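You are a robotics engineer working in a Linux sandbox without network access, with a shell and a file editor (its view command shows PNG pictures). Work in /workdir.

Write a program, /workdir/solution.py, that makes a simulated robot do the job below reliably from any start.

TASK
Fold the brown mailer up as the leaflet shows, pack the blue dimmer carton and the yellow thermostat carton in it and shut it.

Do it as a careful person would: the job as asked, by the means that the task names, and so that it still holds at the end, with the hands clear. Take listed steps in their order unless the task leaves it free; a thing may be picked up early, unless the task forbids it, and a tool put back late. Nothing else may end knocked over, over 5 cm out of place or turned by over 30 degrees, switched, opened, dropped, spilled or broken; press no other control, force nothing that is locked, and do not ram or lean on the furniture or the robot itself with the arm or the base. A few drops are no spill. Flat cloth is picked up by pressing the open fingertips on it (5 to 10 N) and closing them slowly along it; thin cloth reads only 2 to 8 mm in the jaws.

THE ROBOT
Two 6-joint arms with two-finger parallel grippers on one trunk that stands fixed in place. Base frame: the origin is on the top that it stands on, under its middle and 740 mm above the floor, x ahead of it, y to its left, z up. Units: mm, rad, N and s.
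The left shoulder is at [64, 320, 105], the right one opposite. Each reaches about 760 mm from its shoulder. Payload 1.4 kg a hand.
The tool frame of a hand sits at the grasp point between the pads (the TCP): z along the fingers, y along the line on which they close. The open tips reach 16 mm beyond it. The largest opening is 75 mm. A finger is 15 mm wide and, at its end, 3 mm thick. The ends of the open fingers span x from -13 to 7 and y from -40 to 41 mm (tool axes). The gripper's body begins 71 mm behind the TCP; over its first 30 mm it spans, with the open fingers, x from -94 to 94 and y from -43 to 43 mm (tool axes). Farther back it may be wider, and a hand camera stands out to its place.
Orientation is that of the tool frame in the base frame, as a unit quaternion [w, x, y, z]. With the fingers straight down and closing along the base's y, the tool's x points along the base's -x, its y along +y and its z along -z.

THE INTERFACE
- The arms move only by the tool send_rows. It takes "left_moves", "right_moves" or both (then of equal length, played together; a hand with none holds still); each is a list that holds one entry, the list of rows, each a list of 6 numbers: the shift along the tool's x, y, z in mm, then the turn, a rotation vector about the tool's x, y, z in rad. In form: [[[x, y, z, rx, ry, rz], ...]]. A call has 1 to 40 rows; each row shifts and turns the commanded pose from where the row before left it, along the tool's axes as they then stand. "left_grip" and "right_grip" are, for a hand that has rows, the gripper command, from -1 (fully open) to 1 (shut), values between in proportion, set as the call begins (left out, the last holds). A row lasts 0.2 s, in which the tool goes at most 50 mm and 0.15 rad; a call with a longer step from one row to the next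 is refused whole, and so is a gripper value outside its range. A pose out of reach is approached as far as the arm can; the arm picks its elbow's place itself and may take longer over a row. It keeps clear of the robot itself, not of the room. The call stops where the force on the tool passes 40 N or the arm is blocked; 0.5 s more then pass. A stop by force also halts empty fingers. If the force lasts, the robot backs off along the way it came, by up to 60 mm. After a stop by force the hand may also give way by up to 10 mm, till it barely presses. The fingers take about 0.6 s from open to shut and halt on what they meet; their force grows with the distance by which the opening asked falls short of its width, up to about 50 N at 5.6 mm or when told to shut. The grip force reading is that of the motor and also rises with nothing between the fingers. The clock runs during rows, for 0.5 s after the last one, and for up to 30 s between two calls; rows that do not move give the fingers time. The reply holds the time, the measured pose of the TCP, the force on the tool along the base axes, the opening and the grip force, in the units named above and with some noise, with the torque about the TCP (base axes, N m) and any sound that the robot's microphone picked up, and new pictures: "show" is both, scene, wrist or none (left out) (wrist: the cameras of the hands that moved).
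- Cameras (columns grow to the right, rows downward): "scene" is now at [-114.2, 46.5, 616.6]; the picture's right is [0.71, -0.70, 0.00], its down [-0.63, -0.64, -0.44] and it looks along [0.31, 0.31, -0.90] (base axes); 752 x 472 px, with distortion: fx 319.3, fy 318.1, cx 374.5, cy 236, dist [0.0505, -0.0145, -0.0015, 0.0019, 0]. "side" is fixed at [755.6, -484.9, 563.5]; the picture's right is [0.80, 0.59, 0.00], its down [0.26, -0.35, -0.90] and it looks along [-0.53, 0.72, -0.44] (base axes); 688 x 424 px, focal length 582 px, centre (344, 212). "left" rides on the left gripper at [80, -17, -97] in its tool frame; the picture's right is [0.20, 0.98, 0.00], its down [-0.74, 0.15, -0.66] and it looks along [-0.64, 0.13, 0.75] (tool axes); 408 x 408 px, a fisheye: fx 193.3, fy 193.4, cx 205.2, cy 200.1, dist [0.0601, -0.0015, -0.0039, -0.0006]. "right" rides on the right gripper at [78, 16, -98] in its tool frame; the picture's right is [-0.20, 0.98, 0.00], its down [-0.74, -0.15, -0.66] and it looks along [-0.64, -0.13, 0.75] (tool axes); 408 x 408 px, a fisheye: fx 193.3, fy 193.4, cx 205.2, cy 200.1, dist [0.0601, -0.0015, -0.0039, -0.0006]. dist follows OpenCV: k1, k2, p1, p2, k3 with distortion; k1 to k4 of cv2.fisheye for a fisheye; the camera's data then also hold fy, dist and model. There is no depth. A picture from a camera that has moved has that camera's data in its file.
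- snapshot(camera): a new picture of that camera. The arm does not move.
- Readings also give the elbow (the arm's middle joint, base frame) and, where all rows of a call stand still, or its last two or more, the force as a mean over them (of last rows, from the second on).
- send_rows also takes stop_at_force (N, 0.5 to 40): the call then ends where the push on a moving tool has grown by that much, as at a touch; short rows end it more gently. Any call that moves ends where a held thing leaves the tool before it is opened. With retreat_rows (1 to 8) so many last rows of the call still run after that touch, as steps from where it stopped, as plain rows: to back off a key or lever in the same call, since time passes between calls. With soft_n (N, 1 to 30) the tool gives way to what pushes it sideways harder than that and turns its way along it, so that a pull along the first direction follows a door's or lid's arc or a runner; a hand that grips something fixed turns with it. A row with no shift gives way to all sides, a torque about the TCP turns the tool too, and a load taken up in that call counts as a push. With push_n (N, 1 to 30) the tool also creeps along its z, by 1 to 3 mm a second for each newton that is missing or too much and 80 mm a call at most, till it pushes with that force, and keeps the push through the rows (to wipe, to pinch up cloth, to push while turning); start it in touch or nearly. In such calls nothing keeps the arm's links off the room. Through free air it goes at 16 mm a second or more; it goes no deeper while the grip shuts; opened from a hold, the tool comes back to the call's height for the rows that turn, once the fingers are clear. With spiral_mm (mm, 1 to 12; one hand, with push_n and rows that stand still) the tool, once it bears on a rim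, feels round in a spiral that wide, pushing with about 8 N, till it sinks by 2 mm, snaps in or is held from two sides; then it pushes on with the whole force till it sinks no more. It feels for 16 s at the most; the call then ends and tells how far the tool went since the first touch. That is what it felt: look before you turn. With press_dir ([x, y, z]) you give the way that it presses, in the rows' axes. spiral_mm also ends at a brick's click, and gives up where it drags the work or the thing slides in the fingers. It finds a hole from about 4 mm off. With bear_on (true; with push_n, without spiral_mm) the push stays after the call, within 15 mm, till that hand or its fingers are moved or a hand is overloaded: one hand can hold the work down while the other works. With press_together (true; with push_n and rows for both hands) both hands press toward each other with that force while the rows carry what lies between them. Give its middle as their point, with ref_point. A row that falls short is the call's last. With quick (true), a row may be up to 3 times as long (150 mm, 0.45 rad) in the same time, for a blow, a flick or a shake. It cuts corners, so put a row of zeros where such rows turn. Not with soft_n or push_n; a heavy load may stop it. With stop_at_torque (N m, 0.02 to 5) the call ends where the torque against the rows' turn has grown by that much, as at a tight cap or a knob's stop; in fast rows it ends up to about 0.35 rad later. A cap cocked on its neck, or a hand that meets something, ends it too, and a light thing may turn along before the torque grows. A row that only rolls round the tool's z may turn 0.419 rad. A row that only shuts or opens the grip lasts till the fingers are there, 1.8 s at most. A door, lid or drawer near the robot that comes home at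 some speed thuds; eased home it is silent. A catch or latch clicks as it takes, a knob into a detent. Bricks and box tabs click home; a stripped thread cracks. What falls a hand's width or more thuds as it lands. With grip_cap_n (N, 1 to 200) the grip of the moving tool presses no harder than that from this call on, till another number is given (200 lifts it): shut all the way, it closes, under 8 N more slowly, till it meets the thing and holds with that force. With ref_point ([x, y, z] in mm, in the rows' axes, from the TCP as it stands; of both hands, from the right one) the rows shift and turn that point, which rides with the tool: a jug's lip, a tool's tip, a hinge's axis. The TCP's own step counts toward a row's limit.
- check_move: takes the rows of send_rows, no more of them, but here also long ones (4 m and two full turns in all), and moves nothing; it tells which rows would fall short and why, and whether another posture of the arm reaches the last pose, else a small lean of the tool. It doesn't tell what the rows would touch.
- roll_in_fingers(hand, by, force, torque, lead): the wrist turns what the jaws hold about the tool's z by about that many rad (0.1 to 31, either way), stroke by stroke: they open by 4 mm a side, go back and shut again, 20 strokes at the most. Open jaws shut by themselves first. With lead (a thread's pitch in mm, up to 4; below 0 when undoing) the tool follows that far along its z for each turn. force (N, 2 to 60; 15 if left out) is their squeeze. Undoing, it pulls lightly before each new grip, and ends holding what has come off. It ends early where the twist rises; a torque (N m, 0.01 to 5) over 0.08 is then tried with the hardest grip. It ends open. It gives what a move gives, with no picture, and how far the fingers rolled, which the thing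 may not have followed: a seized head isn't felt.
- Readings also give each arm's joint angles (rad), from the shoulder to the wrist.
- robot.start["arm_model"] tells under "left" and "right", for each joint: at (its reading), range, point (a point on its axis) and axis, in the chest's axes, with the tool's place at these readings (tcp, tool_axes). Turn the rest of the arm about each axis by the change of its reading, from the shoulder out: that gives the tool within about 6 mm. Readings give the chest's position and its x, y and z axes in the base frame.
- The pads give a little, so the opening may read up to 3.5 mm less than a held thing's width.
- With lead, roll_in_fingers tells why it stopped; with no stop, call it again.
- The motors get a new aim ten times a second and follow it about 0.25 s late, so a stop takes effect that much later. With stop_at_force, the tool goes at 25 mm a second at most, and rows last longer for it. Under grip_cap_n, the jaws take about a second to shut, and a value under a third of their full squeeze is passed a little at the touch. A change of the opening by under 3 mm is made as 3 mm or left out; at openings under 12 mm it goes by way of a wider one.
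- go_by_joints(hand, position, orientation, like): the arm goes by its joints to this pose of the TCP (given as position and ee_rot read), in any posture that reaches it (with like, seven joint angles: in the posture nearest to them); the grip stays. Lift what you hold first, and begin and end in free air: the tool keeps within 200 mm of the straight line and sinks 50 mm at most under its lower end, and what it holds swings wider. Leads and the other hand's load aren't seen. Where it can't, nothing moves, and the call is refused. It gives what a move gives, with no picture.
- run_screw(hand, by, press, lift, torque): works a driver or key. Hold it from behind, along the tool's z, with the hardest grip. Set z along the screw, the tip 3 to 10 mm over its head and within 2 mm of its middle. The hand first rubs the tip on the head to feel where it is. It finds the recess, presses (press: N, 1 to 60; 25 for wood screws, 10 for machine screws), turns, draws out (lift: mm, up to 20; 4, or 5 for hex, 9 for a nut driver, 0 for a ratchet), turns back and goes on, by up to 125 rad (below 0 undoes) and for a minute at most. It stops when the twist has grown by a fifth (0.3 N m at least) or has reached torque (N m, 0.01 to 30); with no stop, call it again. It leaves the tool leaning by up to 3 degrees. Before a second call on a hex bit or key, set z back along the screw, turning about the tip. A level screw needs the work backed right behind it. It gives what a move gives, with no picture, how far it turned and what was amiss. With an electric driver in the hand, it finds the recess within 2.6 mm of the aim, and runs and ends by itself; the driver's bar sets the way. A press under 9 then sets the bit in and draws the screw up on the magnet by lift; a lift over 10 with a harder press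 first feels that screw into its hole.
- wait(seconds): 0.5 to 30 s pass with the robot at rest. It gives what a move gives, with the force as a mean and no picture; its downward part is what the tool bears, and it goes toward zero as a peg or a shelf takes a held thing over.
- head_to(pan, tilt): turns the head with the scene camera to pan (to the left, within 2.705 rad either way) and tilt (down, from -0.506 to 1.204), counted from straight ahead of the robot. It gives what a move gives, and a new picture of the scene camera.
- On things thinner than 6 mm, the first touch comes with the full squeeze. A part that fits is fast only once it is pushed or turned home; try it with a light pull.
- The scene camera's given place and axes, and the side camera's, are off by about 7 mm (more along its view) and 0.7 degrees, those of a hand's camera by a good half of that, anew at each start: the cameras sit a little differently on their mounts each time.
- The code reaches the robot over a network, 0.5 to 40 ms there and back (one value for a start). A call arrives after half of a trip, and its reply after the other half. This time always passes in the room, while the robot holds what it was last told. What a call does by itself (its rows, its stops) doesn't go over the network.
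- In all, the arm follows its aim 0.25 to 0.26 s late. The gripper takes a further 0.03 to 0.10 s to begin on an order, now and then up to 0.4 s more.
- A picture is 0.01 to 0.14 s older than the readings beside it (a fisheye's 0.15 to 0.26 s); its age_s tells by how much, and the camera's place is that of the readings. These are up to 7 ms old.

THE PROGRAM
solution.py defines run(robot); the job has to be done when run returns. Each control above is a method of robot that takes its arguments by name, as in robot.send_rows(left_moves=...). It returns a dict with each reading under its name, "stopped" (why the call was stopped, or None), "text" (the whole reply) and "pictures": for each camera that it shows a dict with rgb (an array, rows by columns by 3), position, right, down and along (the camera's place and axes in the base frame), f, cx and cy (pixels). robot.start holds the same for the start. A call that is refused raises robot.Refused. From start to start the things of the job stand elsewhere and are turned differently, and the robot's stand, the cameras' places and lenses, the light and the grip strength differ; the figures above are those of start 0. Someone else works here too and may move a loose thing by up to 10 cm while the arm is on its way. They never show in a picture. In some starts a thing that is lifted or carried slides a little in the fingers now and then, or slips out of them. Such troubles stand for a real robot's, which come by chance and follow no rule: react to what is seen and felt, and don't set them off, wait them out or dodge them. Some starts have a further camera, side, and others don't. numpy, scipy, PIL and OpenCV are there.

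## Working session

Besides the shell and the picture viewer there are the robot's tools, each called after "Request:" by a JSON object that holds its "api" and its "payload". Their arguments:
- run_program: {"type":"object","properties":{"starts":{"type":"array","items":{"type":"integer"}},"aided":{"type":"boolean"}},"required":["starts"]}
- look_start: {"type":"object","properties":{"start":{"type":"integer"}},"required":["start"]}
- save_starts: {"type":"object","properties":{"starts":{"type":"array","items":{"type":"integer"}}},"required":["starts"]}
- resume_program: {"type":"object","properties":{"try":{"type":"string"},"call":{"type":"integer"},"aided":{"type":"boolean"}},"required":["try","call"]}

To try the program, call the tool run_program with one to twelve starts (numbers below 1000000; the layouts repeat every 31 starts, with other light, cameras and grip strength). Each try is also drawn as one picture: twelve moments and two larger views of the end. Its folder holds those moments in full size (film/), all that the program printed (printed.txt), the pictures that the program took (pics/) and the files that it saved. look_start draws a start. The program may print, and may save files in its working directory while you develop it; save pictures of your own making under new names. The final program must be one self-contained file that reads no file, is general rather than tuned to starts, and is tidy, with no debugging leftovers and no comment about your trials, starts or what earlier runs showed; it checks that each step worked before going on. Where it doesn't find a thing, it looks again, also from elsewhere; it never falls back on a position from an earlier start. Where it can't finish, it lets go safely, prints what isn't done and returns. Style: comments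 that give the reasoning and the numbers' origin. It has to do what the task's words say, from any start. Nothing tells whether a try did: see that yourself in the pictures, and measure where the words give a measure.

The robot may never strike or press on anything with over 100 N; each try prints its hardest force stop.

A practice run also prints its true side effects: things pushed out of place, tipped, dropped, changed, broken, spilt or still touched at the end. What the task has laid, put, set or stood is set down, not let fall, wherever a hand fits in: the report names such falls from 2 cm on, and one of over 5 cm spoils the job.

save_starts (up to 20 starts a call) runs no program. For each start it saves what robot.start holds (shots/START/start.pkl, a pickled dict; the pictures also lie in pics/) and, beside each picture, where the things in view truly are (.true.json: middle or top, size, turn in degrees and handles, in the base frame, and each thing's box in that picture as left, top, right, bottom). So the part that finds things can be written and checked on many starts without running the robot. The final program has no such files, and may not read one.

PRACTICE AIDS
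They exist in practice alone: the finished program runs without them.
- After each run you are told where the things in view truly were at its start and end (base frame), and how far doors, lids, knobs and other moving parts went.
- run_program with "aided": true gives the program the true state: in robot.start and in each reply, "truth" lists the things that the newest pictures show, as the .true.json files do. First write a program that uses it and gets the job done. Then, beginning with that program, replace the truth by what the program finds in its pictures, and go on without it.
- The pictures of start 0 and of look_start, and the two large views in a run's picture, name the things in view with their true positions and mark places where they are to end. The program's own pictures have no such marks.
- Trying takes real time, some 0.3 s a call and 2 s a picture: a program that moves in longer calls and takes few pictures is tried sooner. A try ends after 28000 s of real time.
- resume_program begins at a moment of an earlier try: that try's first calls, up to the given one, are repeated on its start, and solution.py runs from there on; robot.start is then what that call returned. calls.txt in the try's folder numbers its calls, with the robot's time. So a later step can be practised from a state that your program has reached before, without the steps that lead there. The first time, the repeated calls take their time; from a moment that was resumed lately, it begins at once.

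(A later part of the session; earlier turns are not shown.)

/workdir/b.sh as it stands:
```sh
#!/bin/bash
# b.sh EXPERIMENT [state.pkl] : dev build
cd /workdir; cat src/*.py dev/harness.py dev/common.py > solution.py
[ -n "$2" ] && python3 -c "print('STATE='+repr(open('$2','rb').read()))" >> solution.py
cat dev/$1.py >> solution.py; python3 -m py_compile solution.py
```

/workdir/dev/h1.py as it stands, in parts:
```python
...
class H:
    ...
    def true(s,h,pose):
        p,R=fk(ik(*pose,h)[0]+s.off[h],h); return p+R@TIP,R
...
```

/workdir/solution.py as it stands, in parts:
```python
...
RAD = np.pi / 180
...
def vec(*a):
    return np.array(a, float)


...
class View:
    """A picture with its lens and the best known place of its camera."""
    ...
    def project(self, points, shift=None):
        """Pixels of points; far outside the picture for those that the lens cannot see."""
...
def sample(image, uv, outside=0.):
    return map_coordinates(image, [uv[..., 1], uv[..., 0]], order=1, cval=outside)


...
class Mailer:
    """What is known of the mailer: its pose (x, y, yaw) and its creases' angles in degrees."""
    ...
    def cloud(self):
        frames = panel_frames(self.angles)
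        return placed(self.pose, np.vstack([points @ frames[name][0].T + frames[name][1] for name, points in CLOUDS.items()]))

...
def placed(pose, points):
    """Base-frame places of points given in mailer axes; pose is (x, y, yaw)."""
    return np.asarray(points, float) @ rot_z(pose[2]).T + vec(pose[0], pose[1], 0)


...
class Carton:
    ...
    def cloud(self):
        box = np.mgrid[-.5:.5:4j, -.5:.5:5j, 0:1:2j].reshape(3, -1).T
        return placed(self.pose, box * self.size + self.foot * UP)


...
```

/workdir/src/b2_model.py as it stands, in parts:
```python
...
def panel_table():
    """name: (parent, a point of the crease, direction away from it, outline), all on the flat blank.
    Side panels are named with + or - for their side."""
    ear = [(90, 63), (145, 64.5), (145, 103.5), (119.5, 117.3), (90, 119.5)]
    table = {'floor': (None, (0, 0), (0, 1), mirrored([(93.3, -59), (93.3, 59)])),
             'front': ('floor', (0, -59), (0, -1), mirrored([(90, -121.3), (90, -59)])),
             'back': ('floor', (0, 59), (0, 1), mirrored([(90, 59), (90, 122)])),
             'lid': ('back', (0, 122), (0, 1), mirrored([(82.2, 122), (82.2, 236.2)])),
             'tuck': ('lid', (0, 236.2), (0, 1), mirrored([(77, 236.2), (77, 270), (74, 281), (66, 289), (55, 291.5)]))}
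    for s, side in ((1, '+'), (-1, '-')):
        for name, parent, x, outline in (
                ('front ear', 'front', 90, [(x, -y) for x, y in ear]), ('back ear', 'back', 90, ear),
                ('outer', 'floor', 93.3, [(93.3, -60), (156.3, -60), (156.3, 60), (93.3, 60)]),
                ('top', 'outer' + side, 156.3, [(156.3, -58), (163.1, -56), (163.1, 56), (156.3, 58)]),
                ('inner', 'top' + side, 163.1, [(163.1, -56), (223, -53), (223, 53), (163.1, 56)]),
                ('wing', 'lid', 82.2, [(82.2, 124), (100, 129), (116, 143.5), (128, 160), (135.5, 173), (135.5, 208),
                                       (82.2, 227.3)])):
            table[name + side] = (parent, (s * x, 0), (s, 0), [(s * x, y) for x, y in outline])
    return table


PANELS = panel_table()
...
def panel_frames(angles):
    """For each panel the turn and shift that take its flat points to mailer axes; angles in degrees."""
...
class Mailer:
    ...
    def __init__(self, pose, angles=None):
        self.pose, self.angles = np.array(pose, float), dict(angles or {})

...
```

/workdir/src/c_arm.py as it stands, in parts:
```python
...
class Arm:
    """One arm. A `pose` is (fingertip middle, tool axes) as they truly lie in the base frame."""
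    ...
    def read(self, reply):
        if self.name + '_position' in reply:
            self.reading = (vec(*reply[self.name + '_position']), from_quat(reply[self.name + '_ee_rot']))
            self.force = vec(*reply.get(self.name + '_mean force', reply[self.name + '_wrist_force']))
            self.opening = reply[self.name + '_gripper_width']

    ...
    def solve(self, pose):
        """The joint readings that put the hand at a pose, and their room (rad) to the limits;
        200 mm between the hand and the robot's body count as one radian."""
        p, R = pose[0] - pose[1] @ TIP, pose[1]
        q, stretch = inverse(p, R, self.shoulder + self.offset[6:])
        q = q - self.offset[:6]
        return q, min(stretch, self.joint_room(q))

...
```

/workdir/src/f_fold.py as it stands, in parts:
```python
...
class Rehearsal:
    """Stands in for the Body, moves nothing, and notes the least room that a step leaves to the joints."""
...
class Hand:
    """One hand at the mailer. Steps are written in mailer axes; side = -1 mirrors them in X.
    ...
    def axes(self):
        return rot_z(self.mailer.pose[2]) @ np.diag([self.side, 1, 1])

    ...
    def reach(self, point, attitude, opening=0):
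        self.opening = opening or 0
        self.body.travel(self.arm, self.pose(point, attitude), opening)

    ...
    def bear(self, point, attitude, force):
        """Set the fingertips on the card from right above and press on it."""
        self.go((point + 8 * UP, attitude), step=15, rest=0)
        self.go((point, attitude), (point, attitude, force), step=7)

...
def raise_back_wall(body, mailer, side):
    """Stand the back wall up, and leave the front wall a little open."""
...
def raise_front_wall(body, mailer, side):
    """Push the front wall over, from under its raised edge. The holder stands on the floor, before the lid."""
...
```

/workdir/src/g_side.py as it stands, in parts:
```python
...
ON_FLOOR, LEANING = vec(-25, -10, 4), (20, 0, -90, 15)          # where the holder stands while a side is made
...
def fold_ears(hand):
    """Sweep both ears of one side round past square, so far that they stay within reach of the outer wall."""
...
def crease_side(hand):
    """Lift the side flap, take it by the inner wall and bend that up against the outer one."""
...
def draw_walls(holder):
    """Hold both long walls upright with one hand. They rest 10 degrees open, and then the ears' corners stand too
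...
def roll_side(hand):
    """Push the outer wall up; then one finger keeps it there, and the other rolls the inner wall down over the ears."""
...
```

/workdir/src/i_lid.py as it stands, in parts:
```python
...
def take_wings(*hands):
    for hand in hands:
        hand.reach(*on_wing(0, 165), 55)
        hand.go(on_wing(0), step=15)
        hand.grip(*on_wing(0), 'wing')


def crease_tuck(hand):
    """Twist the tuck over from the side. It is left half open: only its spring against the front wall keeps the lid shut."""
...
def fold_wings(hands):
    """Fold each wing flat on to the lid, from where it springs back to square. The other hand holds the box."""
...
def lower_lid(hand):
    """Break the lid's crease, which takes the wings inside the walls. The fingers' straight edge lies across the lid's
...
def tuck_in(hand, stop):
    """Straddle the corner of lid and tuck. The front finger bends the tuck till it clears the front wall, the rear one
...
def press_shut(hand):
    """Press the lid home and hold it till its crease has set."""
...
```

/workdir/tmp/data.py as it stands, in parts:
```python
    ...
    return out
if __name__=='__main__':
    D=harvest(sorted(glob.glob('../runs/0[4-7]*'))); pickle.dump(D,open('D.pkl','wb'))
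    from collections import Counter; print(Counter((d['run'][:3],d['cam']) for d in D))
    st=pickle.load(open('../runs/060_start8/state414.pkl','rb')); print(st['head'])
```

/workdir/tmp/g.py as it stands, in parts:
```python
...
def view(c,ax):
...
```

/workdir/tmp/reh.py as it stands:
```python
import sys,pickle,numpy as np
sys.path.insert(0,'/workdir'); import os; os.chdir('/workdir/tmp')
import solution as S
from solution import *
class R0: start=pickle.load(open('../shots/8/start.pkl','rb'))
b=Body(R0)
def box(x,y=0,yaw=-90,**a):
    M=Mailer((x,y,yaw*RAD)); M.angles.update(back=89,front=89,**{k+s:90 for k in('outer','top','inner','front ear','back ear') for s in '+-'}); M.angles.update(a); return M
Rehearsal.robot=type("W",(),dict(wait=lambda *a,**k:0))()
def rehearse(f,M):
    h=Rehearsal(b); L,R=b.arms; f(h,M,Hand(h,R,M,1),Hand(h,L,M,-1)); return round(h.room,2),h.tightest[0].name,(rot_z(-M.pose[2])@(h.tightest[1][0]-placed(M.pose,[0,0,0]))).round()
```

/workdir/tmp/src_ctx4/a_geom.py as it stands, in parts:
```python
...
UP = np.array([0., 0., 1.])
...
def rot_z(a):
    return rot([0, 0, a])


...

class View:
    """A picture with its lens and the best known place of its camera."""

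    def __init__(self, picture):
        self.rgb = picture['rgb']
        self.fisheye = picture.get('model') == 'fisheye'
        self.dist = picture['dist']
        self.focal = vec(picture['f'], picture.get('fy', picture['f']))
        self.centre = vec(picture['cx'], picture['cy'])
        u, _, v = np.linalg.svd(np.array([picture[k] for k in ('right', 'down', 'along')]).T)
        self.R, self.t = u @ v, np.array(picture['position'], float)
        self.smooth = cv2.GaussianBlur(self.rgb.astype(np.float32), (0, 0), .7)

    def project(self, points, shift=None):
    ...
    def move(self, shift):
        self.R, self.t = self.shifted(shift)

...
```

View /workdir/tmp/s.png

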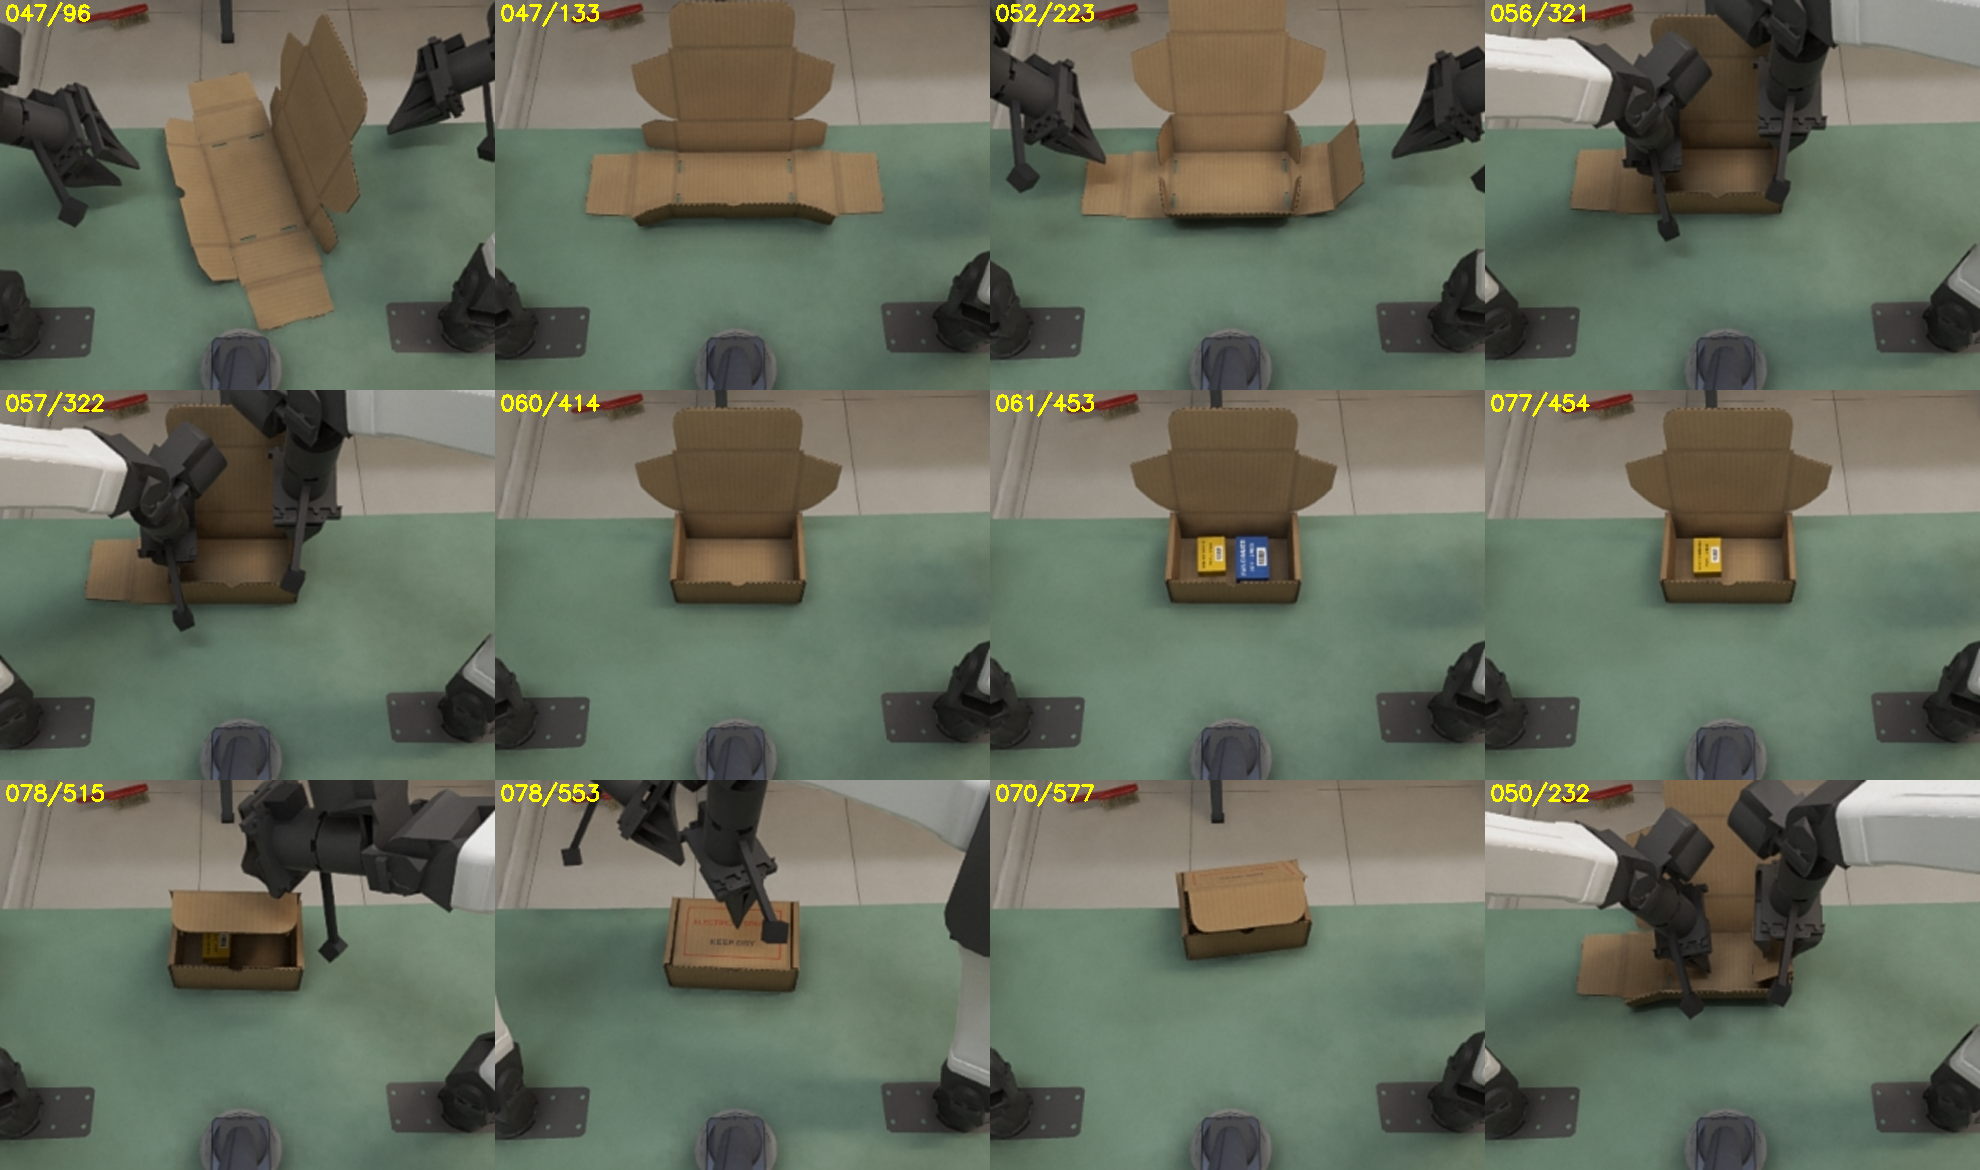

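```bash
cd /workdir; cat > tmp/col.py <<'E'
import sys,pickle,json,glob; sys.path.insert(0,'/workdir'); import os; os.chdir('/workdir/tmp')
from solution import *
np.set_printoptions(precision=2)
def chroma(v):
    l=np.log(v.smooth+4); return np.dstack([l[...,0]-l[...,1],l[...,1]-l[...,2],l[...,1]])
for s in range(0,31):
    st=pickle.load(open(f'../shots/{s}/start.pkl','rb')); T={t['name']:t for t in json.load(open(f'../shots/{s}/pics/000_scene.true.json'))['things']}
    m=T['brown mailer']; pose=vec(*m['centre'][:2],m['yaw']*RAD); line=f'{s:2d}'
    for cam in('scene','right'):
        v=View(st['pictures'][cam]); c=chroma(v); g=c[(c[...,0]<-.12)&(c[...,2]>4)]
        h,a,b=np.histogram2d(g[:,0],g[:,1],[np.arange(-.7,0,.02),np.arange(-.4,.5,.02)]); i,j=np.unravel_index(cv2.GaussianBlur(h,(0,0),1).argmax(),h.shape)
        g=g[np.hypot(g[:,0]-a[i]-.01,g[:,1]-b[j]-.01)<.08]; G=np.median(g,0); line+=f' {cam} G{G} {len(g)/c[...,0].size:.2f}'
        if cam=='scene':
            def at(p): 
                uv=v.project(p); return np.median([sample(c[...,k],uv,np.nan) for k in range(3)],1)-G
            line+=f" card{at(Mailer(pose).cloud())} tile{at(vec(*[(x,y,0) for x in (500,520,540) for y in(100,150,200)]))}"
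            for n in('blue dimmer carton','yellow thermostat carton','order board'):
                if n in T and s%3==0:
                    t=T[n]; p=placed((*t['centre'][:2],t['yaw']*RAD),np.mgrid[-.45:.45:5j,-.45:.45:5j,1:1:1j].reshape(3,-1).T*vec(*t['size'][:2],t['centre'][2]+t['size'][2]/2)); line+=f' {n[:2]}{at(p)}'
    if s%3==0 or s in(8,): print(line)
E
python3 tmp/col.py | sed 's/  */ /g'
```

```text
 0 scene G[-0.19 0.1 4.92] 0.28 card[0.37 0.14 0.05] tile[ 0.26 -0.04 -0.01] bl[ 0.22 -0.11 0.34] ye[0.4 0.36 0.15] or[0.22 0. 0.04] right G[-0.16 0.12 5.1 ] 0.18
 3 scene G[-0.25 0.09 4.91] 0.30 card[ 0.37 0.13 -0.01] tile[ 0.25 -0.06 0.05] bl[-0.01 -0.46 -0.18] ye[0.39 0.88 0.26] or[ 0.41 0.19 -0.13] right G[-0.23 0.09 4.81] 0.23
 6 scene G[-0.22 0.12 5.01] 0.34 card[0.37 0.14 0.04] tile[ 0.25 -0.05 0.04] bl[-0.17 -0.61 -0.38] ye[0.39 0.97 0.26] right G[-0.19 0.11 5.07] 0.26
 8 scene G[-0.19 0.16 4.68] 0.27 card[0.38 0.14 0.06] tile[ 0.26 -0.04 0.09] right G[-0.14 0.17 4.89] 0.24
 9 scene G[-0.2 0.12 4.78] 0.30 card[0.38 0.14 0.03] tile[ 0.25 -0.05 0.13] bl[-0.18 -0.63 -0.43] ye[0.37 1.03 0.21] right G[-0.19 0.13 4.92] 0.32
12 scene G[-0.29 0.04 5. ] 0.35 card[ 0.35 0.13 -0.02] tile[ 0.23 -0.05 0.01] bl[ 0.12 -0.25 -0.12] ye[0.38 0.41 0.15] or[ 0.28 0.12 -0.1 ] right G[-0.15 0.12 5.06] 0.22
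15 scene G[-0.18 0.14 4.84] 0.28 card[nan nan nan] tile[ 0. 0.01 -0.22] bl[-0.15 -0.57 -0.32] ye[0.39 0.96 0.17] or[ 0.4 0.21 -0.23] right G[-0.19 0.13 4.92] 0.10
18 scene G[-0.19 0.13 4.75] 0.25 card[0.38 0.14 0.01] tile[ 0.25 -0.06 0.13] bl[ 0.03 -0.39 -0.19] ye[0.4 0.53 0. ] right G[-0.19 0.13 5.08] 0.32
21 scene G[-0.15 0.17 4.97] 0.27 card[ 0.37 0.14 -0.03] tile[ 0.24 -0.06 0.06] bl[-0.11 -0.58 -0.43] ye[0.39 1.17 0.05] right G[-0.16 0.16 5.01] 0.26
24 scene G[-0.19 0.12 4.84] 0.23 card[0.38 0.14 0.01] tile[ 0.25 -0.04 0.05] bl[-0.04 -0.51 -0.35] ye[0.38 0.9 0.11] right G[-0.12 0.17 4.85] 0.02
27 scene G[-0.21 0.1 4.84] 0.31 card[ 0.36 0.13 -0.03] tile[ 0.24 -0.06 0.02] bl[-0.03 -0.47 -0.29] ye[0.39 0.87 0.2 ] or[ 0.38 0.2 -0.09] right G[-0.19 0.12 4.99] 0.20
30 scene G[-0.33 0.05 4.77] 0.31 card[ 0.37 0.13 -0.03] tile[ 0.25 -0.05 0.06] bl[-0.05 -0.46 -0.25] ye[0.4 1.11 0.13] or[ 0.42 0.23 -0.14] right G[-0.15 0.16 5.08] 0.18
```

```bash
cd /workdir; python3 - <<'E'
import re
p='src/a_geom.py'; s=open(p).read()
s=s.replace('''class View:
    """A picture with its lens and the best known place of its camera."""

    def __init__(self, picture):
        self.rgb = picture['rgb']
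''','''def tints(colour):
    """log(R/G) and log(G/B), which hardly change with the light's strength or with shade."""
    logs = np.log(colour + 6)
    return logs[..., 0] - logs[..., 1], logs[..., 1] - logs[..., 2]


TOP_TINT = vec(-.19, .13)                # of the green top in neutral light; card is then at (0.18, 0.26)


def balanced(colour):
    """A picture without its colour cast, which is judged by the commonest green in it."""
    pixels = colour[::4, ::4][colour[::4, ::4, 1] > 60]
    red, yellow = tints(pixels)
    counts = np.histogram2d(red, yellow, 40, [(-.5, -.1), (-.1, .3)])[0]
    peak = np.unravel_index(cv2.GaussianBlur(counts, (0, 0), 2).argmax(), counts.shape) * vec(.01, .01) + (-.495, -.095)
    top = np.hypot(red - peak[0], yellow - peak[1]) < .06
    if top.sum() < 300:
        return colour
    cast = vec(np.median(red[top]), np.median(yellow[top])) - TOP_TINT
    return np.maximum((colour + 6) * np.exp([-cast[0], 0, cast[1]]) - 6, 0).astype(np.float32)


class View:
    """A picture with its lens and the best known place of its camera."""

    def __init__(self, picture):
''')
s=s.replace("self.smooth = cv2.GaussianBlur(self.rgb.astype(np.float32), (0, 0), .7)","self.smooth = balanced(cv2.GaussianBlur(picture['rgb'].astype(np.float32), (0, 0), .7))")
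open(p,'w').write(s)
E
cat > src/b3_see.py <<'E'

# ------------------------------------------------------------------ seeing the mailer

def grown(mask, cells):
    return cv2.dilate(mask.astype(np.uint8), cv2.getStructuringElement(cv2.MORPH_ELLIPSE, (2 * cells + 1,) * 2)) > 0


class Plan:
    """A picture redrawn on a level plane, in square cells. The grid is laid askew, so that no edge of a thing that
    stands square to the robot runs along it."""

    def __init__(self, view, points, margin, cell, height=0):
        self.eye, self.cell, self.height, self.axes, self.corner = view.t, cell, height, rot_z(.4), np.zeros(2)
        spots = self.cells(points)
        self.corner = spots.min(0) - margin / cell
        u, v = np.meshgrid(*(np.arange(n) for n in np.ptp(spots, axis=0) + 2 * margin / cell))
        self.points = self.place(np.dstack([u, v]))
        self.pixels = view.project(self.points).astype(np.float32)
        self.colour = self.redraw(view.smooth)
        self.seen = self.redraw(np.ones(view.smooth.shape[:2])) > .99
        red, yellow = tints(self.colour)
        self.warmth, lit = red + yellow, self.colour.max(2) > 35
        self.green = lit & (red < -.09) & (yellow > -.05)
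        self.blue = lit & (yellow < -.25)
        self.yellow = lit & (yellow > .68) & (red < .4)

    def redraw(self, image):
        return cv2.remap(image.astype(np.float32), self.pixels, None, cv2.INTER_LINEAR)

    def cells(self, points):
        """The cells in which points show."""
        rays = np.asarray(points) - self.eye
        return ((self.eye + rays * (self.height - self.eye[2]) / rays[..., 2:]) @ self.axes)[..., :2] / self.cell - self.corner

    def place(self, cells):
        return ((np.asarray(cells) + self.corner) * self.cell) @ self.axes[:, :2].T + self.height * UP

    def covered(self, *clouds):
        """The cells behind convex things, each given by points that span it."""
        mask = np.zeros(self.seen.shape, np.uint8)
        for points in clouds:
            cv2.fillConvexPoly(mask, cv2.convexHull(np.int32(self.cells(points) * 16)), 1, shift=4)
        return mask > 0

    def behind(self, balls):
        rays = self.points[::3, ::3] - self.eye
        rays, mask = rays / np.linalg.norm(rays, axis=2, keepdims=True), False
        for ball in balls:
            to = ball[:3] - self.eye
            mask = mask | (rays @ to > np.sqrt(max(to @ to - (ball[3] + 8) ** 2, 0)))
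        return cv2.resize(np.uint8(mask), self.seen.shape[::-1], interpolation=cv2.INTER_NEAREST) > 0


SLABS = {name: vec(*((x, y, z) for x, y in panel[3] for z in (.4, 2.6))) for name, panel in PANELS.items()}


class Sighting:
    """Fits the hinged mailer to a picture of the head camera: drawn, it has to cover the card and nothing else,
    and each panel has to be of one shade."""

    def __init__(self, view, mailer, balls, others, margin=70, cell=1.5):
        plan = self.plan = Plan(view, mailer.cloud(), margin, cell)
        # Card has a warmth of 0.44, the room's floor 0.14 and the top -0.06: an edge lies half way.
        around = np.clip(cv2.erode(plan.warmth, np.ones((9, 9))), -.06, .14)
        self.card = np.clip(((plan.warmth - around) / (.42 - around) - .5) * 2 + .5, 0, 1)
        arms = plan.behind(balls) & (self.card < .5) & ~grown(plan.green, 2)
        cartons = grown(cv2.morphologyEx(np.uint8(plan.blue | plan.yellow), cv2.MORPH_CLOSE, np.ones((19, 19))), 3)
        self.weight = np.float32(plan.seen & ~grown(arms, 3) & ~cartons & ~grown(plan.covered(*others), 4))
        self.shade, self.sure = np.log(plan.colour[..., 0] + 10), self.weight * (self.card > .9)

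    def draw(self, pose, angles):
        """For each cell the number of the panel that shows there, or 0."""
        plan, frames, turn = self.plan, panel_frames(angles), rot_z(pose[2])
        labels, heights = np.zeros(self.card.shape, np.uint8), np.zeros(self.card.shape, np.float32)
        foot = plan.cells(plan.eye * (1, 1, 0))
        for k, (name, slab) in enumerate(SLABS.items()):
            R, t = frames[name]
            corners = (slab @ R.T + t) @ turn.T + (pose[0], pose[1], 0)
            spots = plan.cells(corners)
            (x0, y0), (x1, y1) = (np.clip(ends, 0, labels.shape[::-1]).astype(int) for ends in (spots.min(0), spots.max(0) + 2))
            if x1 > x0 and y1 > y0:
                mask = np.zeros((y1 - y0, x1 - x0), np.uint8)
                cv2.fillConvexPoly(mask, cv2.convexHull(np.int32((spots - (x0, y0)) * 16)), 1, shift=4)
                # How far a plane is enlarged on the plan changes linearly from cell to cell, and tells what lies on top.
                normal, scale = turn @ R[:, 2], plan.eye[2] / (plan.eye[2] - corners[:, 2])
                a, b, c = plan.axes.T @ normal / (normal @ (corners.mean(0) - plan.eye) + 1e-6) * (plan.cell, plan.cell, -plan.eye[2])
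                near = np.clip(np.float32(a * (np.arange(x0, x1) - foot[0]) + c) + np.float32(b * (np.arange(y0, y1) - foot[1]))[:, None],
                               scale.min(), scale.max())
                on_top = (mask > 0) & (near > heights[y0:y1, x0:x1])
                heights[y0:y1, x0:x1][on_top], labels[y0:y1, x0:x1][on_top] = near[on_top], k + 1
        return labels

    def misfit(self, pose, angles):
        """Two pictures: of wrong cover, and of shades that differ from their panel's."""
        labels = self.draw(pose, angles)
        inside = (labels > 0) & (self.sure > 0)
        panel, shade = labels[inside], self.shade[inside]
        uneven = np.zeros(labels.shape, np.float32)
        uneven[inside] = np.clip(shade - (np.bincount(panel, shade) / np.maximum(np.bincount(panel), 1))[panel], -.45, .45) * 1.8
        return np.dstack([self.weight * ((labels > 0) - self.card), uneven])

    def cost(self, pose, angles):
        """The wrongly drawn area, in square millimetres."""
        return float((self.misfit(pose, angles) ** 2).sum()) * self.plan.cell ** 2

    def shift(self, mailer, turns):
        """Slide and turn the mailer as a whole to where it covers most card."""
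        found, votes = [], self.weight * (2 * self.card - 1)
        for turn in turns:
            pose = mailer.pose + (0, 0, turn * RAD)
            x, y, w, h = cv2.boundingRect(labels := self.draw(pose, mailer.angles))
            _, score, _, spot = cv2.minMaxLoc(cv2.matchTemplate(votes, np.float32(labels[y:y + h, x:x + w] > 0), cv2.TM_CCORR))
            found.append((score, tuple(pose + self.plan.place(spot) - self.plan.place((x, y)))))
        return vec(*max(found)[1])

    def scan(self, mailer, ranges):
        """Try each of the creases of `ranges` all over its range."""
        for name, (low, high) in ranges.items():
            expected = mailer.angles[name]
            mailer.angles[name] = min(np.r_[expected, np.arange(low, high + 1, 7)], key=lambda angle: self.cost(
                mailer.pose, {**mailer.angles, name: angle}) + .8 * abs(angle - expected))

    def refine(self, mailer, spreads, blurs=(4, 4, 2.5, 2.5, 1.5, 1.5)):
        """Gauss-Newton on the pose and on the creases of `spreads`, which tells how far (degrees) each may be off."""
        names = list(spreads)
        start = x = np.r_[mailer.pose, [mailer.angles[name] for name in names]]
        prior = np.diag(np.r_[40, 40, .3, list(spreads.values())] ** -2.)
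        steps = np.r_[1, 1, .008, [.5 if name == 'back' else .7 if name == 'lid' else 1.5 for name in names]]
        for blur in blurs:
            def blurred(x):
                misfit = self.misfit(x[:3], {**mailer.angles, **dict(zip(names, x[3:]))})
                return cv2.GaussianBlur(misfit, (0, 0), blur)[::2, ::2].ravel()

            miss = blurred(x)
            J = np.array([blurred(x + step) - blurred(x - step) for step in np.diag(steps * blur / 1.5)]).T / (steps * blur / .75)
            x = x - np.linalg.solve(J.T @ J + prior, J.T @ miss + prior @ (x - start))
        mailer.pose = x[:3]
        mailer.angles.update(zip(names, x[3:]))
E
python3 - <<'E'
p='/workdir/src/b2_model.py'; s=open(p).read()
s=s.replace("dict(angles or {})","{name: 0 for name in PANELS} | (angles or {})"); open(p,'w').write(s)
E
./b.sh x8; python3 --version; cat > tmp/v1.py <<'E'
from data import *
import time
D=[d for d in pickle.load(open('D.pkl','rb')) if d['cam']=='scene']
st=pickle.load(open('../runs/060_start8/state414.pkl','rb')); S0=pickle.load(open('../shots/8/start.pkl','rb'))
def setup(d):
    v=View(d['pic']); v.move(d.get('head',st['head'])); balls=[]
    for n in('left','right'):
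        a=Arm(n,S0); a.read({**d['read'],n+'_wrist_force':[0,0,0]}); a.offset=d['cmd'][n][1]; balls.append(a.balls())
    return v,np.vstack(balls)
def show(sg,M,tag=''):
    im=np.uint8(np.clip(sg.plan.colour[...,::-1]*1.2,0,255)); im[sg.weight==0]//=2; lab=sg.draw(M.pose,M.angles)
    im=cv2.resize(im,None,fx=1.5,fy=1.5); lab=cv2.resize(lab,im.shape[1::-1],interpolation=0); e=(lab!=np.roll(lab,1,0))|(lab!=np.roll(lab,1,1)); im[e]=(255,255,0)
    im=im.transpose(1,0,2)[::-1,::-1].copy(); o=np.zeros((480,500,3),np.uint8); y,x=max(0,(im.shape[0]-480)//2),max(0,(im.shape[1]-500)//2); im=im[y:y+480,x:x+500]; o[:im.shape[0],:im.shape[1]]=im
    cv2.putText(o,tag,(5,20),0,.6,(0,255,255),2); return o
def sheet(ims,n=4):
    ims=ims+[ims[0]*0]*(-len(ims)%n); cv2.imwrite('s.png',np.vstack([np.hstack(ims[i:i+n]) for i in range(0,len(ims),n)]))
def full(d):
    a=dict(d['known'])
    if int(d['run'][:3])>=60:
        for k in('front ear','back ear','outer','top','inner'):
            for s in'+-': a.setdefault(k+s,90)
    return a
if __name__=='__main__':
    rng=np.random.default_rng(0); ims=[]
    for run,k in (('047',0),('047',-1),('052',2),('057',0),('060',-1),('061',-1),('078',0),('070',-1)):
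        c=[d for d in D if d['run'][:3]==run]; d=c[min(k,len(c)-1)]
        v,balls=setup(d); T=full(d); done=[k for k in PANELS if k[-1] in'+-' and 'wing' not in k and T.get('inner'+k[-1],0)>80]
        free={k:6 for k in PANELS if k!='floor' and k not in done}
        M=Mailer(d['pose']+rng.normal(size=3)*[8,8,.05],T)
        for k in free: M.angles[k]+=rng.normal()*4
        t0=time.time(); sg=Sighting(v,M,balls,[]); M.pose=sg.shift(M,range(-9,10,3)); sg.refine(M,free)
        print(run,d['n'],(M.pose-d['pose'])*[1,1,1/RAD],' '.join(f"{k}:{d['angles'][k]:.0f}{M.angles[k]-d['angles'][k]:+.0f}" for k in free if k in d['angles']),f'{time.time()-t0:.1f}s',round(sg.cost(M.pose,M.angles)))
        ims.append(show(sg,M,run))
    sheet(ims)
E
cd tmp; python3 v1.py
```

```text
Python 3.13.15
047 96 [ 0.2  4.4 -0.4] front:28+4 back:78-1 lid:0+0 tuck:0+1 front ear+:0+1 back ear+:-13-2 wing+:0-1 front ear-:0-2 back ear-:-13-4 outer-:0+0 top-:0-3 wing-:0-2 1.1s 3810
047 133 [ 0.7  2.7 -0.3] front ear+:-16+1 back ear+:-13+0 outer+:0+0 top+:-0+3 inner+:0-4 front ear-:-16+2 back ear-:-13+1 outer-:1+1 top-:0+3 inner-:-0-3 wing-:0-3 1.2s 10067
052 223 [-0.9  2.8 -0.4] front ear+:79+2 back ear+:76+2 outer+:20+1 top+:34-1 inner+:13+0 wing+:1-3 front ear-:80+0 back ear-:74+1 outer-:0+1 top-:0-4 inner-:-0+3 wing-:0-0 1.4s 17050
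057 322 [ 1.3  7.8 -0.7] front:88-8 back:87-6 wing+:2+1 front ear-:95-4 back ear-:94+6 outer-:1-2 top-:0+5 inner-:-0-11 0.7s 10808
060 414 [-0.7  3.2 -0.3] wing+:2-2 wing-:-1-1 0.5s 13252
061 453 [ 2.6  2.8 -0.3] wing+:2-4 wing-:-1-4 0.5s 9789
078 515 [ 3.   2.6 -0. ] front:90-1 back:91-1 lid:34+3 tuck:62-1 wing+:103+3 wing-:101-6 0.3s 3893
070 577 [ 2.7  3.2 -0.4] front:91+1 back:91+3 lid:53-2 tuck:72+2 wing+:103-3 wing-:91-1 0.3s 1870
```

View /workdir/tmp/s.png

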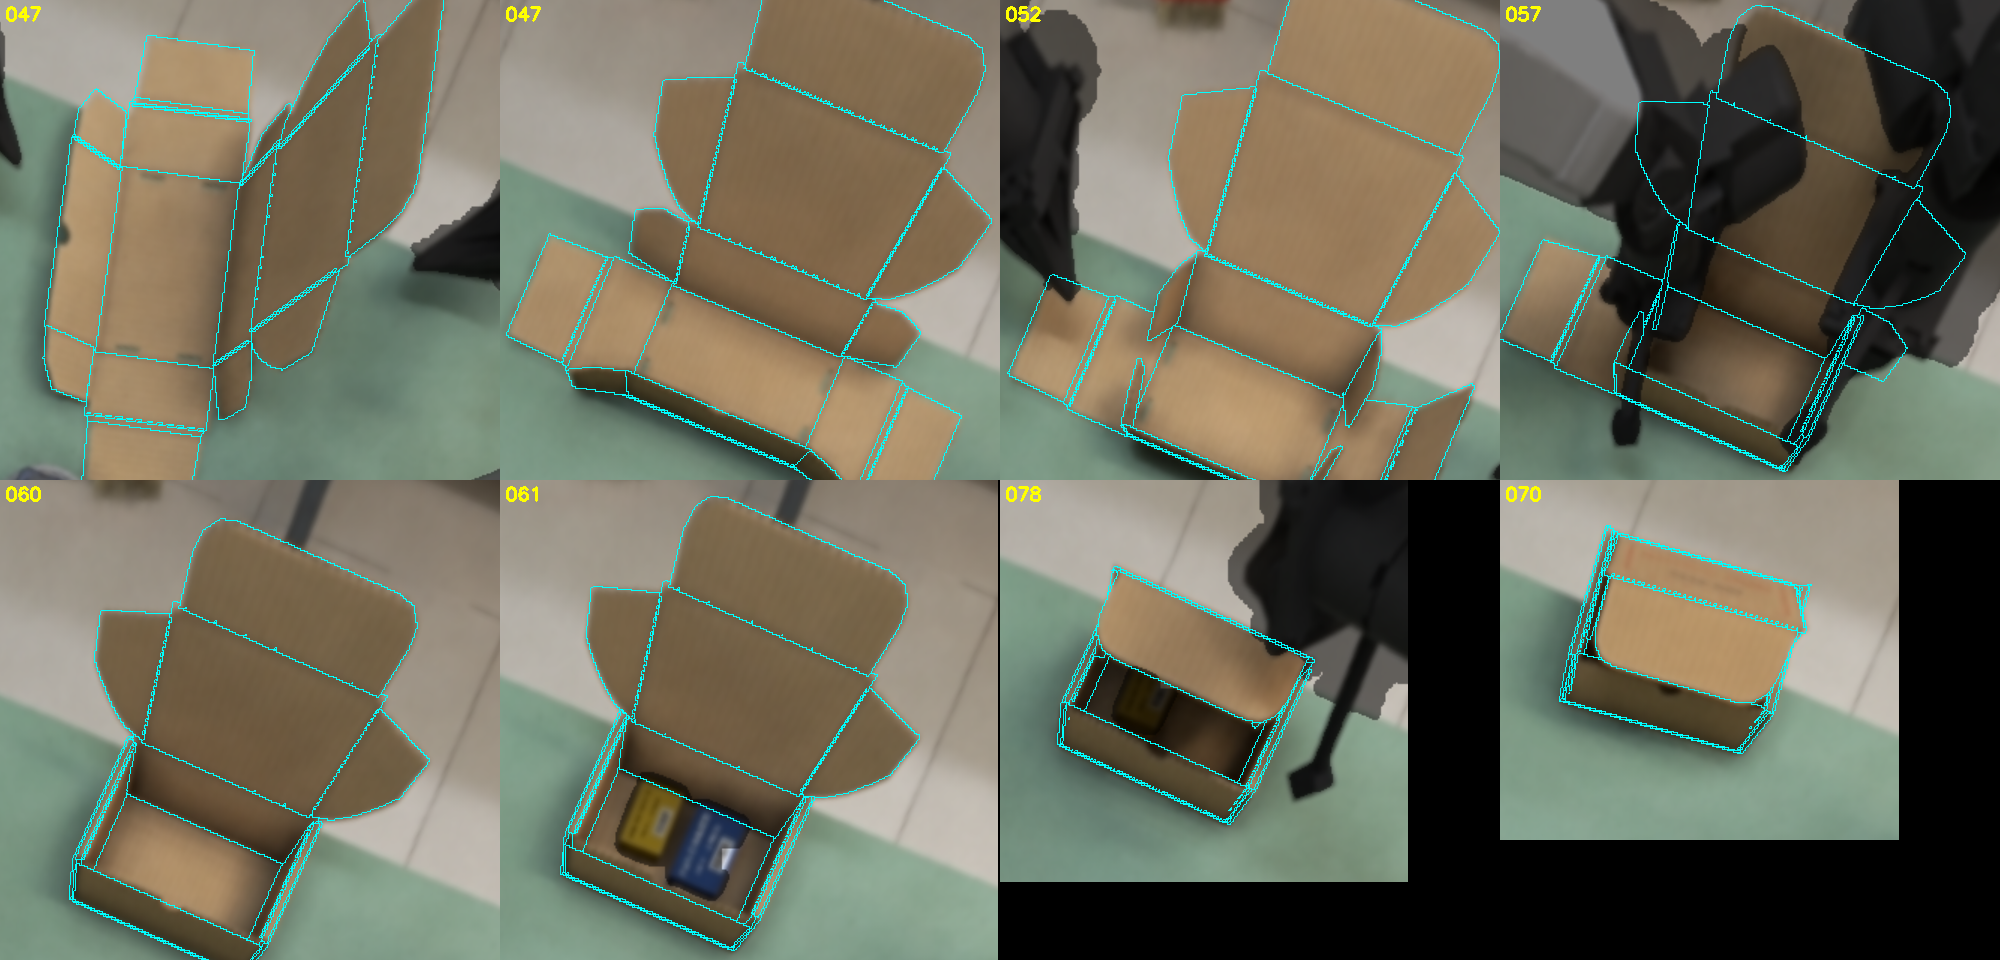

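```bash
cd /workdir; python3 - <<'E'
import pickle,json,numpy as np
st=pickle.load(open('shots/2/start.pkl','rb')); print({k:(v if k not in('pictures','text','arm_model') else '..') for k,v in st.items()})
print({k:v for k,v in st['pictures']['scene'].items() if k!='rgb'})
for s in range(31):
    T={t['name']:t for t in json.load(open(f'shots/{s}/pics/000_scene.true.json'))['things']}; st=pickle.load(open(f'shots/{s}/start.pkl','rb'))
    f=lambda n:(T[n]['centre'][:2],T[n]['yaw']) if n in T else None
    print(s,f('brown mailer'),f('blue dimmer carton'),f('yellow thermostat carton'),[ (n[:6],f(n),T[n]['size']) for n in T if 'board' in n or 'module' in n] if s in(2,15,22,3,4,12,13,23,27,30) else '',np.round(st['left_position'][:2]),np.round(st['right_position'][:2]))
E
```

```text
{'stopped': None, 'text': '..', 't': 0.0, 'left_position': [398.1, 295.9, 112.6], 'left_ee_rot': [-0.008, 0.0, 1.0, -0.004], 'left_wrist_force': [1.0, -0.5, 0.6], 'left_moment': [-0.02, -0.04, 0.0], 'left_gripper_width': 75.0, 'left_gripper_force': 0.1, 'left_joint angles': [0.007, 0.445, 0.0, 1.33, 1.381, 1.562, 0.007], 'left_elbow': [194.1, 299.1, 342.9], 'right_position': [158.8, -541.2, 119.1], 'right_ee_rot': [-0.004, 0.001, 1.0, -0.006], 'right_wrist_force': [-0.2, 1.1, -0.3], 'right_moment': [-0.01, -0.02, -0.02], 'right_gripper_width': 75.0, 'right_gripper_force': 0.1, 'right_joint angles': [-1.028, 0.024, 0.0, 1.826, 1.285, 1.585, -1.026], 'right_elbow': [74.0, -323.0, 368.9], 'chest position': [-0.3, -0.1, 104.8], 'chest axes': [[1.0, 0.0, 0.0], [0.0, 1.0, 0.0], [0.0, 0.0, 1.0]], 'head pan, tilt': [-0.419, 1.073], 'pictures': '..', 'arm_model': '..'}
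{'position': array([-97.1, -28. , 619.7]), 'right': array([-0.4069, -0.9135,  0.    ]), 'down': array([-0.8026,  0.3575, -0.4776]), 'along': array([ 0.4362, -0.1943, -0.8786]), 'f': 293.5, 'cx': 374.5, 'cy': 236.0, 'fy': 292.4, 'dist': array([ 0.0505, -0.0145, -0.0015,  0.0019,  0.    ]), 'model': 'radial', 'age_s': 0.099}
0 ([206.0, 159.0], 79.0) ([198.0, 539.0], -170.0) ([213.0, 451.0], -170.0)  [ 83. 643.] [ 398. -296.]
1 ([220.0, 180.0], 104.0) ([233.0, 598.0], 142.0) ([177.0, 527.0], 142.0)  [399. 297.] [ 400. -297.]
2 ([145.0, -9.0], -97.0) ([310.0, -353.0], 162.0) ([282.0, -438.0], 162.0) [('order ', ([297.0, -394.0], 162.0), [130.0, 190.0, 8.0]), ('left m', ([338.0, 262.0], -90.0), [270.0, 170.0, 6.0]), ('white ', ([288.0, 378.0], -90.0), [22.0, 45.0, 28.0])] [398. 296.] [ 159. -541.]
3 ([200.0, -86.0], 121.0) ([177.0, 238.0], -86.0) ([267.0, 244.0], -86.0) [('order ', ([220.0, 241.0], -86.0), [130.0, 190.0, 8.0])] [394. 297.] [ 399. -297.]
4 ([177.0, -83.0], 110.0) ([276.0, 244.0], 122.0) ([200.0, 197.0], 122.0) [('order ', ([240.0, 221.0], 122.0), [130.0, 190.0, 8.0])] [399. 296.] [ 399. -296.]
5 ([211.0, 176.0], 97.0) ([249.0, 595.0], 123.0) ([173.0, 546.0], 123.0)  [399. 297.] [ 398. -296.]
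6 ([277.0, 204.0], 112.0) ([164.0, 552.0], 72.0) ([78.0, 579.0], 72.0)  [397. 296.] [ 399. -297.]
7 ([251.0, 238.0], 75.0) ([264.0, 589.0], 120.0) ([186.0, 544.0], 120.0)  [398. 296.] [ 398. -296.]
8 ([219.0, 135.0], 94.0) ([252.0, 468.0], 48.0) ([185.0, 528.0], 48.0)  [ 84. 642.] [ 399. -296.]
9 ([236.0, 184.0], 98.0) ([89.0, 546.0], -162.0) ([116.0, 460.0], -162.0)  [397. 296.] [ 399. -296.]
10 ([235.0, 169.0], 83.0) ([28.0, 545.0], -61.0) ([106.0, 589.0], -61.0)  [398. 296.] [ 399. -297.]
11 ([239.0, 215.0], 95.0) ([122.0, 601.0], 165.0) ([98.0, 514.0], 165.0)  [397. 296.] [ 396. -297.]
12 ([190.0, -124.0], 121.0) ([252.0, 165.0], 22.0) ([218.0, 248.0], 22.0) [('order ', ([236.0, 205.0], 22.0), [130.0, 190.0, 8.0])] [398. 296.] [ 400. -297.]
13 ([244.0, -86.0], 125.0) ([277.0, 197.0], 77.0) ([189.0, 216.0], 77.0) [('order ', ([235.0, 206.0], 77.0), [130.0, 190.0, 8.0])] [393. 296.] [ 399. -297.]
14 ([229.0, 222.0], 94.0) ([-5.0, 542.0], -92.0) ([84.0, 539.0], -92.0)  [399. 296.] [ 399. -297.]
15 ([178.0, -177.0], 59.0) ([385.0, 104.0], -125.0) ([458.0, 52.0], -125.0) [('order ', ([420.0, 79.0], -125.0), [130.0, 190.0, 8.0])] [389. 220.] [ 399. -296.]
16 ([268.0, 198.0], 60.0) ([99.0, 649.0], -142.0) ([155.0, 578.0], -142.0)  [398. 296.] [ 399. -297.]
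17 ([255.0, 191.0], 64.0) ([159.0, 570.0], -142.0) ([215.0, 500.0], -142.0)  [396. 296.] [ 399. -297.]
18 ([258.0, 191.0], 67.0) ([192.0, 568.0], 57.0) ([117.0, 618.0], 57.0)  [399. 296.] [ 395. -297.]
19 ([212.0, 154.0], 80.0) ([168.0, 557.0], -178.0) ([171.0, 467.0], -178.0)  [398. 296.] [ 398. -297.]
20 ([279.0, 241.0], 75.0) ([138.0, 589.0], -108.0) ([224.0, 561.0], -108.0)  [399. 296.] [ 398. -297.]
21 ([280.0, 204.0], 60.0) ([136.0, 603.0], -171.0) ([150.0, 514.0], -171.0)  [398. 296.] [ 398. -296.]
22 ([154.0, 117.0], -105.0) ([244.0, -169.0], -150.0) ([290.0, -246.0], -150.0) [('order ', ([266.0, -206.0], -150.0), [130.0, 190.0, 8.0])] [398. 296.] [ 397. -296.]
23 ([261.0, -120.0], 70.0) ([240.0, 269.0], 167.0) ([220.0, 181.0], 167.0) [('order ', ([231.0, 227.0], 167.0), [130.0, 190.0, 8.0])] [398. 296.] [ 398. -296.]
24 ([263.0, 214.0], 70.0) ([185.0, 575.0], -28.0) ([226.0, 655.0], -28.0)  [398. 296.] [ 398. -296.]
25 ([231.0, 165.0], 88.0) ([104.0, 461.0], 91.0) ([14.0, 459.0], 91.0)  [398. 296.] [ 399. -296.]
26 ([261.0, 207.0], 111.0) ([260.0, 544.0], 46.0) ([196.0, 606.0], 46.0)  [398. 296.] [ 399. -296.]
27 ([246.0, -106.0], 86.0) ([287.0, 223.0], 109.0) ([202.0, 194.0], 109.0) [('order ', ([247.0, 209.0], 109.0), [130.0, 190.0, 8.0])] [398. 296.] [ 401. -296.]
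28 ([263.0, 229.0], 116.0) ([173.0, 569.0], -57.0) ([249.0, 617.0], -57.0)  [398. 296.] [ 400. -297.]
29 ([228.0, 201.0], 98.0) ([208.0, 576.0], -180.0) ([208.0, 486.0], -180.0)  [398. 296.] [ 397. -296.]
30 ([260.0, -157.0], 57.0) ([289.0, 195.0], 65.0) ([207.0, 234.0], 65.0) [('order ', ([250.0, 214.0], 65.0), [130.0, 190.0, 8.0])] [399. 297.] [ 395. -296.]
```

```bash
cd /workdir; cat > tmp/feas.py <<'E'
from reh import *
import time
from multiprocessing import Pool
Rehearsal.clicks=0
def walls(h,M,A,B): raise_back_wall(h,M,1); h.balls={}; raise_front_wall(h,M,1)
def side(s):
    def f(h,M,A,B):
        w,o=(A,B) if s>0 else (B,A); holder=Hand(h,o.arm,M,s)
        holder.reach(ON_FLOOR+vec(-10,0,85),LEANING); holder.bear(ON_FLOOR,LEANING,-25*UP)
        fold_ears(w); crease_side(w)
    return f
def roll(s):
    def f(h,M,A,B):
        w,o=(A,B) if s>0 else (B,A); draw_walls(Hand(h,o.arm,M,s)); roll_side(w)
    return f
def wings(h,M,A,B): take_wings(B); crease_tuck(A); take_wings(A); fold_wings([A,B])
def shut(h,M,A,B):
    lower_lid(A); h.balls={}; M.angles.update(lid=34,tuck=62); tuck_in(A,B); h.balls={}; M.angles['lid']=65; press_shut(A)
F=dict(walls=walls,sideP=side(1),rollP=roll(1),wings=wings,shut=shut)
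def ev(a):
    n,x,y,yaw=a; h=Rehearsal(b,0.02); L,R=b.arms; M=box(x,y,yaw)
    try: F[n](h,M,Hand(h,R,M,1),Hand(h,L,M,-1))
    except Trouble: return 0
    return h.room
if __name__=='__main__':
  with Pool(2) as p:
    for n in sys.argv[1:]:
        yaws=np.arange(150,241,10) if n=='walls' else np.arange(-140,-39,10); print(n); t0=time.time()
        for x in (350,320,290,260,230,200):
            line=f'{x}:'
            for y in range(150,-151,-50):
                r=np.array(p.map(ev,[(n,x,y,w) for w in yaws])); ok=yaws[r>.02]
                line+=f' {y:4d}[{ok[0]:4d}..{ok[-1]:4d} {r.max():.2f}]' if len(ok) else ' '*22
            print(line)
E
cd tmp; time python3 feas.py walls sideP rollP wings shut
```

```text
walls
350:                                                                                                                                                          
320:                                                                                                                                                          
290:                                                                                                                                                          
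260:                                                                                                                                                          
230:                                                                                                                                                          
200:                                                                                                                                                          
sideP
350:                                               50[-100.. -80 0.09]    0[-100.. -80 0.10]  -50[-100..-100 0.10]                                            
320:                        100[ -80.. -80 0.04]   50[-100.. -80 0.08]    0[ -90.. -80 0.08]  -50[-100..-100 0.02]                                            
290:                        100[ -80.. -70 0.07]   50[ -90.. -70 0.08]    0[ -90.. -90 0.07]                                                                  
260:                        100[ -90.. -70 0.06]   50[ -80.. -70 0.05]    0[ -80.. -80 0.03]                                                                  
230:                        100[ -90.. -60 0.05]   50[ -80.. -70 0.04]    0[ -80.. -80 0.03]                                                                  
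200:                        100[ -80.. -60 0.03]   50[ -70.. -70 0.03]                                                                                        
rollP
350:  150[-110.. -60 0.11]  100[-130.. -60 0.16]   50[-130.. -70 0.11]    0[-120.. -70 0.12]  -50[-100.. -80 0.12] -100[-100.. -80 0.12] -150[-110.. -90 0.13]
320:  150[-120.. -60 0.12]  100[-130.. -60 0.12]   50[-110.. -60 0.09]    0[ -90.. -70 0.11]  -50[ -90.. -70 0.10] -100[-100.. -80 0.10] -150[-100.. -90 0.10]
290:  150[-110.. -60 0.14]  100[-120.. -60 0.10]   50[-110.. -60 0.09]    0[ -80.. -60 0.10]  -50[ -90.. -70 0.09] -100[ -90.. -80 0.11]                      
260:  150[-110.. -50 0.09]  100[-110.. -50 0.09]   50[ -70.. -60 0.09]    0[ -80.. -60 0.09]  -50[ -80.. -70 0.09]                                            
230:  150[ -60.. -60 0.04]  100[ -60.. -50 0.10]   50[ -70.. -50 0.09]    0[ -70.. -60 0.09]  -50[ -70.. -60 0.07]                                            
200:                        100[ -60.. -50 0.07]   50[ -70.. -60 0.09]                                                                                        
wings
350:                                                                      0[ -90.. -90 0.02]                                                                  
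320:                                               50[ -80.. -80 0.02]    0[ -90.. -90 0.03]                                                                  
290:                                                                      0[ -90.. -90 0.03]                                                                  
260:                                                                      0[ -90.. -90 0.04]                                                                  
230:                                                                                                                                                          
200:                                                                                                                                                          
shut
350:                                                                      0[ -90.. -90 0.10]  -50[ -90.. -90 0.04]                                            
320:                                               50[ -90.. -80 0.06]    0[ -90.. -90 0.11]  -50[ -90.. -90 0.11]                                            
290:                                               50[ -90.. -80 0.11]    0[ -90.. -80 0.11]  -50[-100.. -90 0.11] -100[-100..-100 0.11]                      
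260:                        100[ -90.. -80 0.04]   50[ -90.. -80 0.11]    0[-100.. -80 0.11]  -50[-100.. -80 0.11] -100[-100.. -90 0.11]                      
230:                        100[ -90.. -70 0.09]   50[-100.. -70 0.11]    0[-100.. -70 0.11]  -50[-110.. -80 0.11]                                            
200:                        100[ -90.. -70 0.11]   50[-100.. -70 0.11]    0[-110.. -70 0.11]  -50[-110.. -80 0.11]                                            
real	0m13.833s
user	0m24.736s
sys	0m0.239s
```

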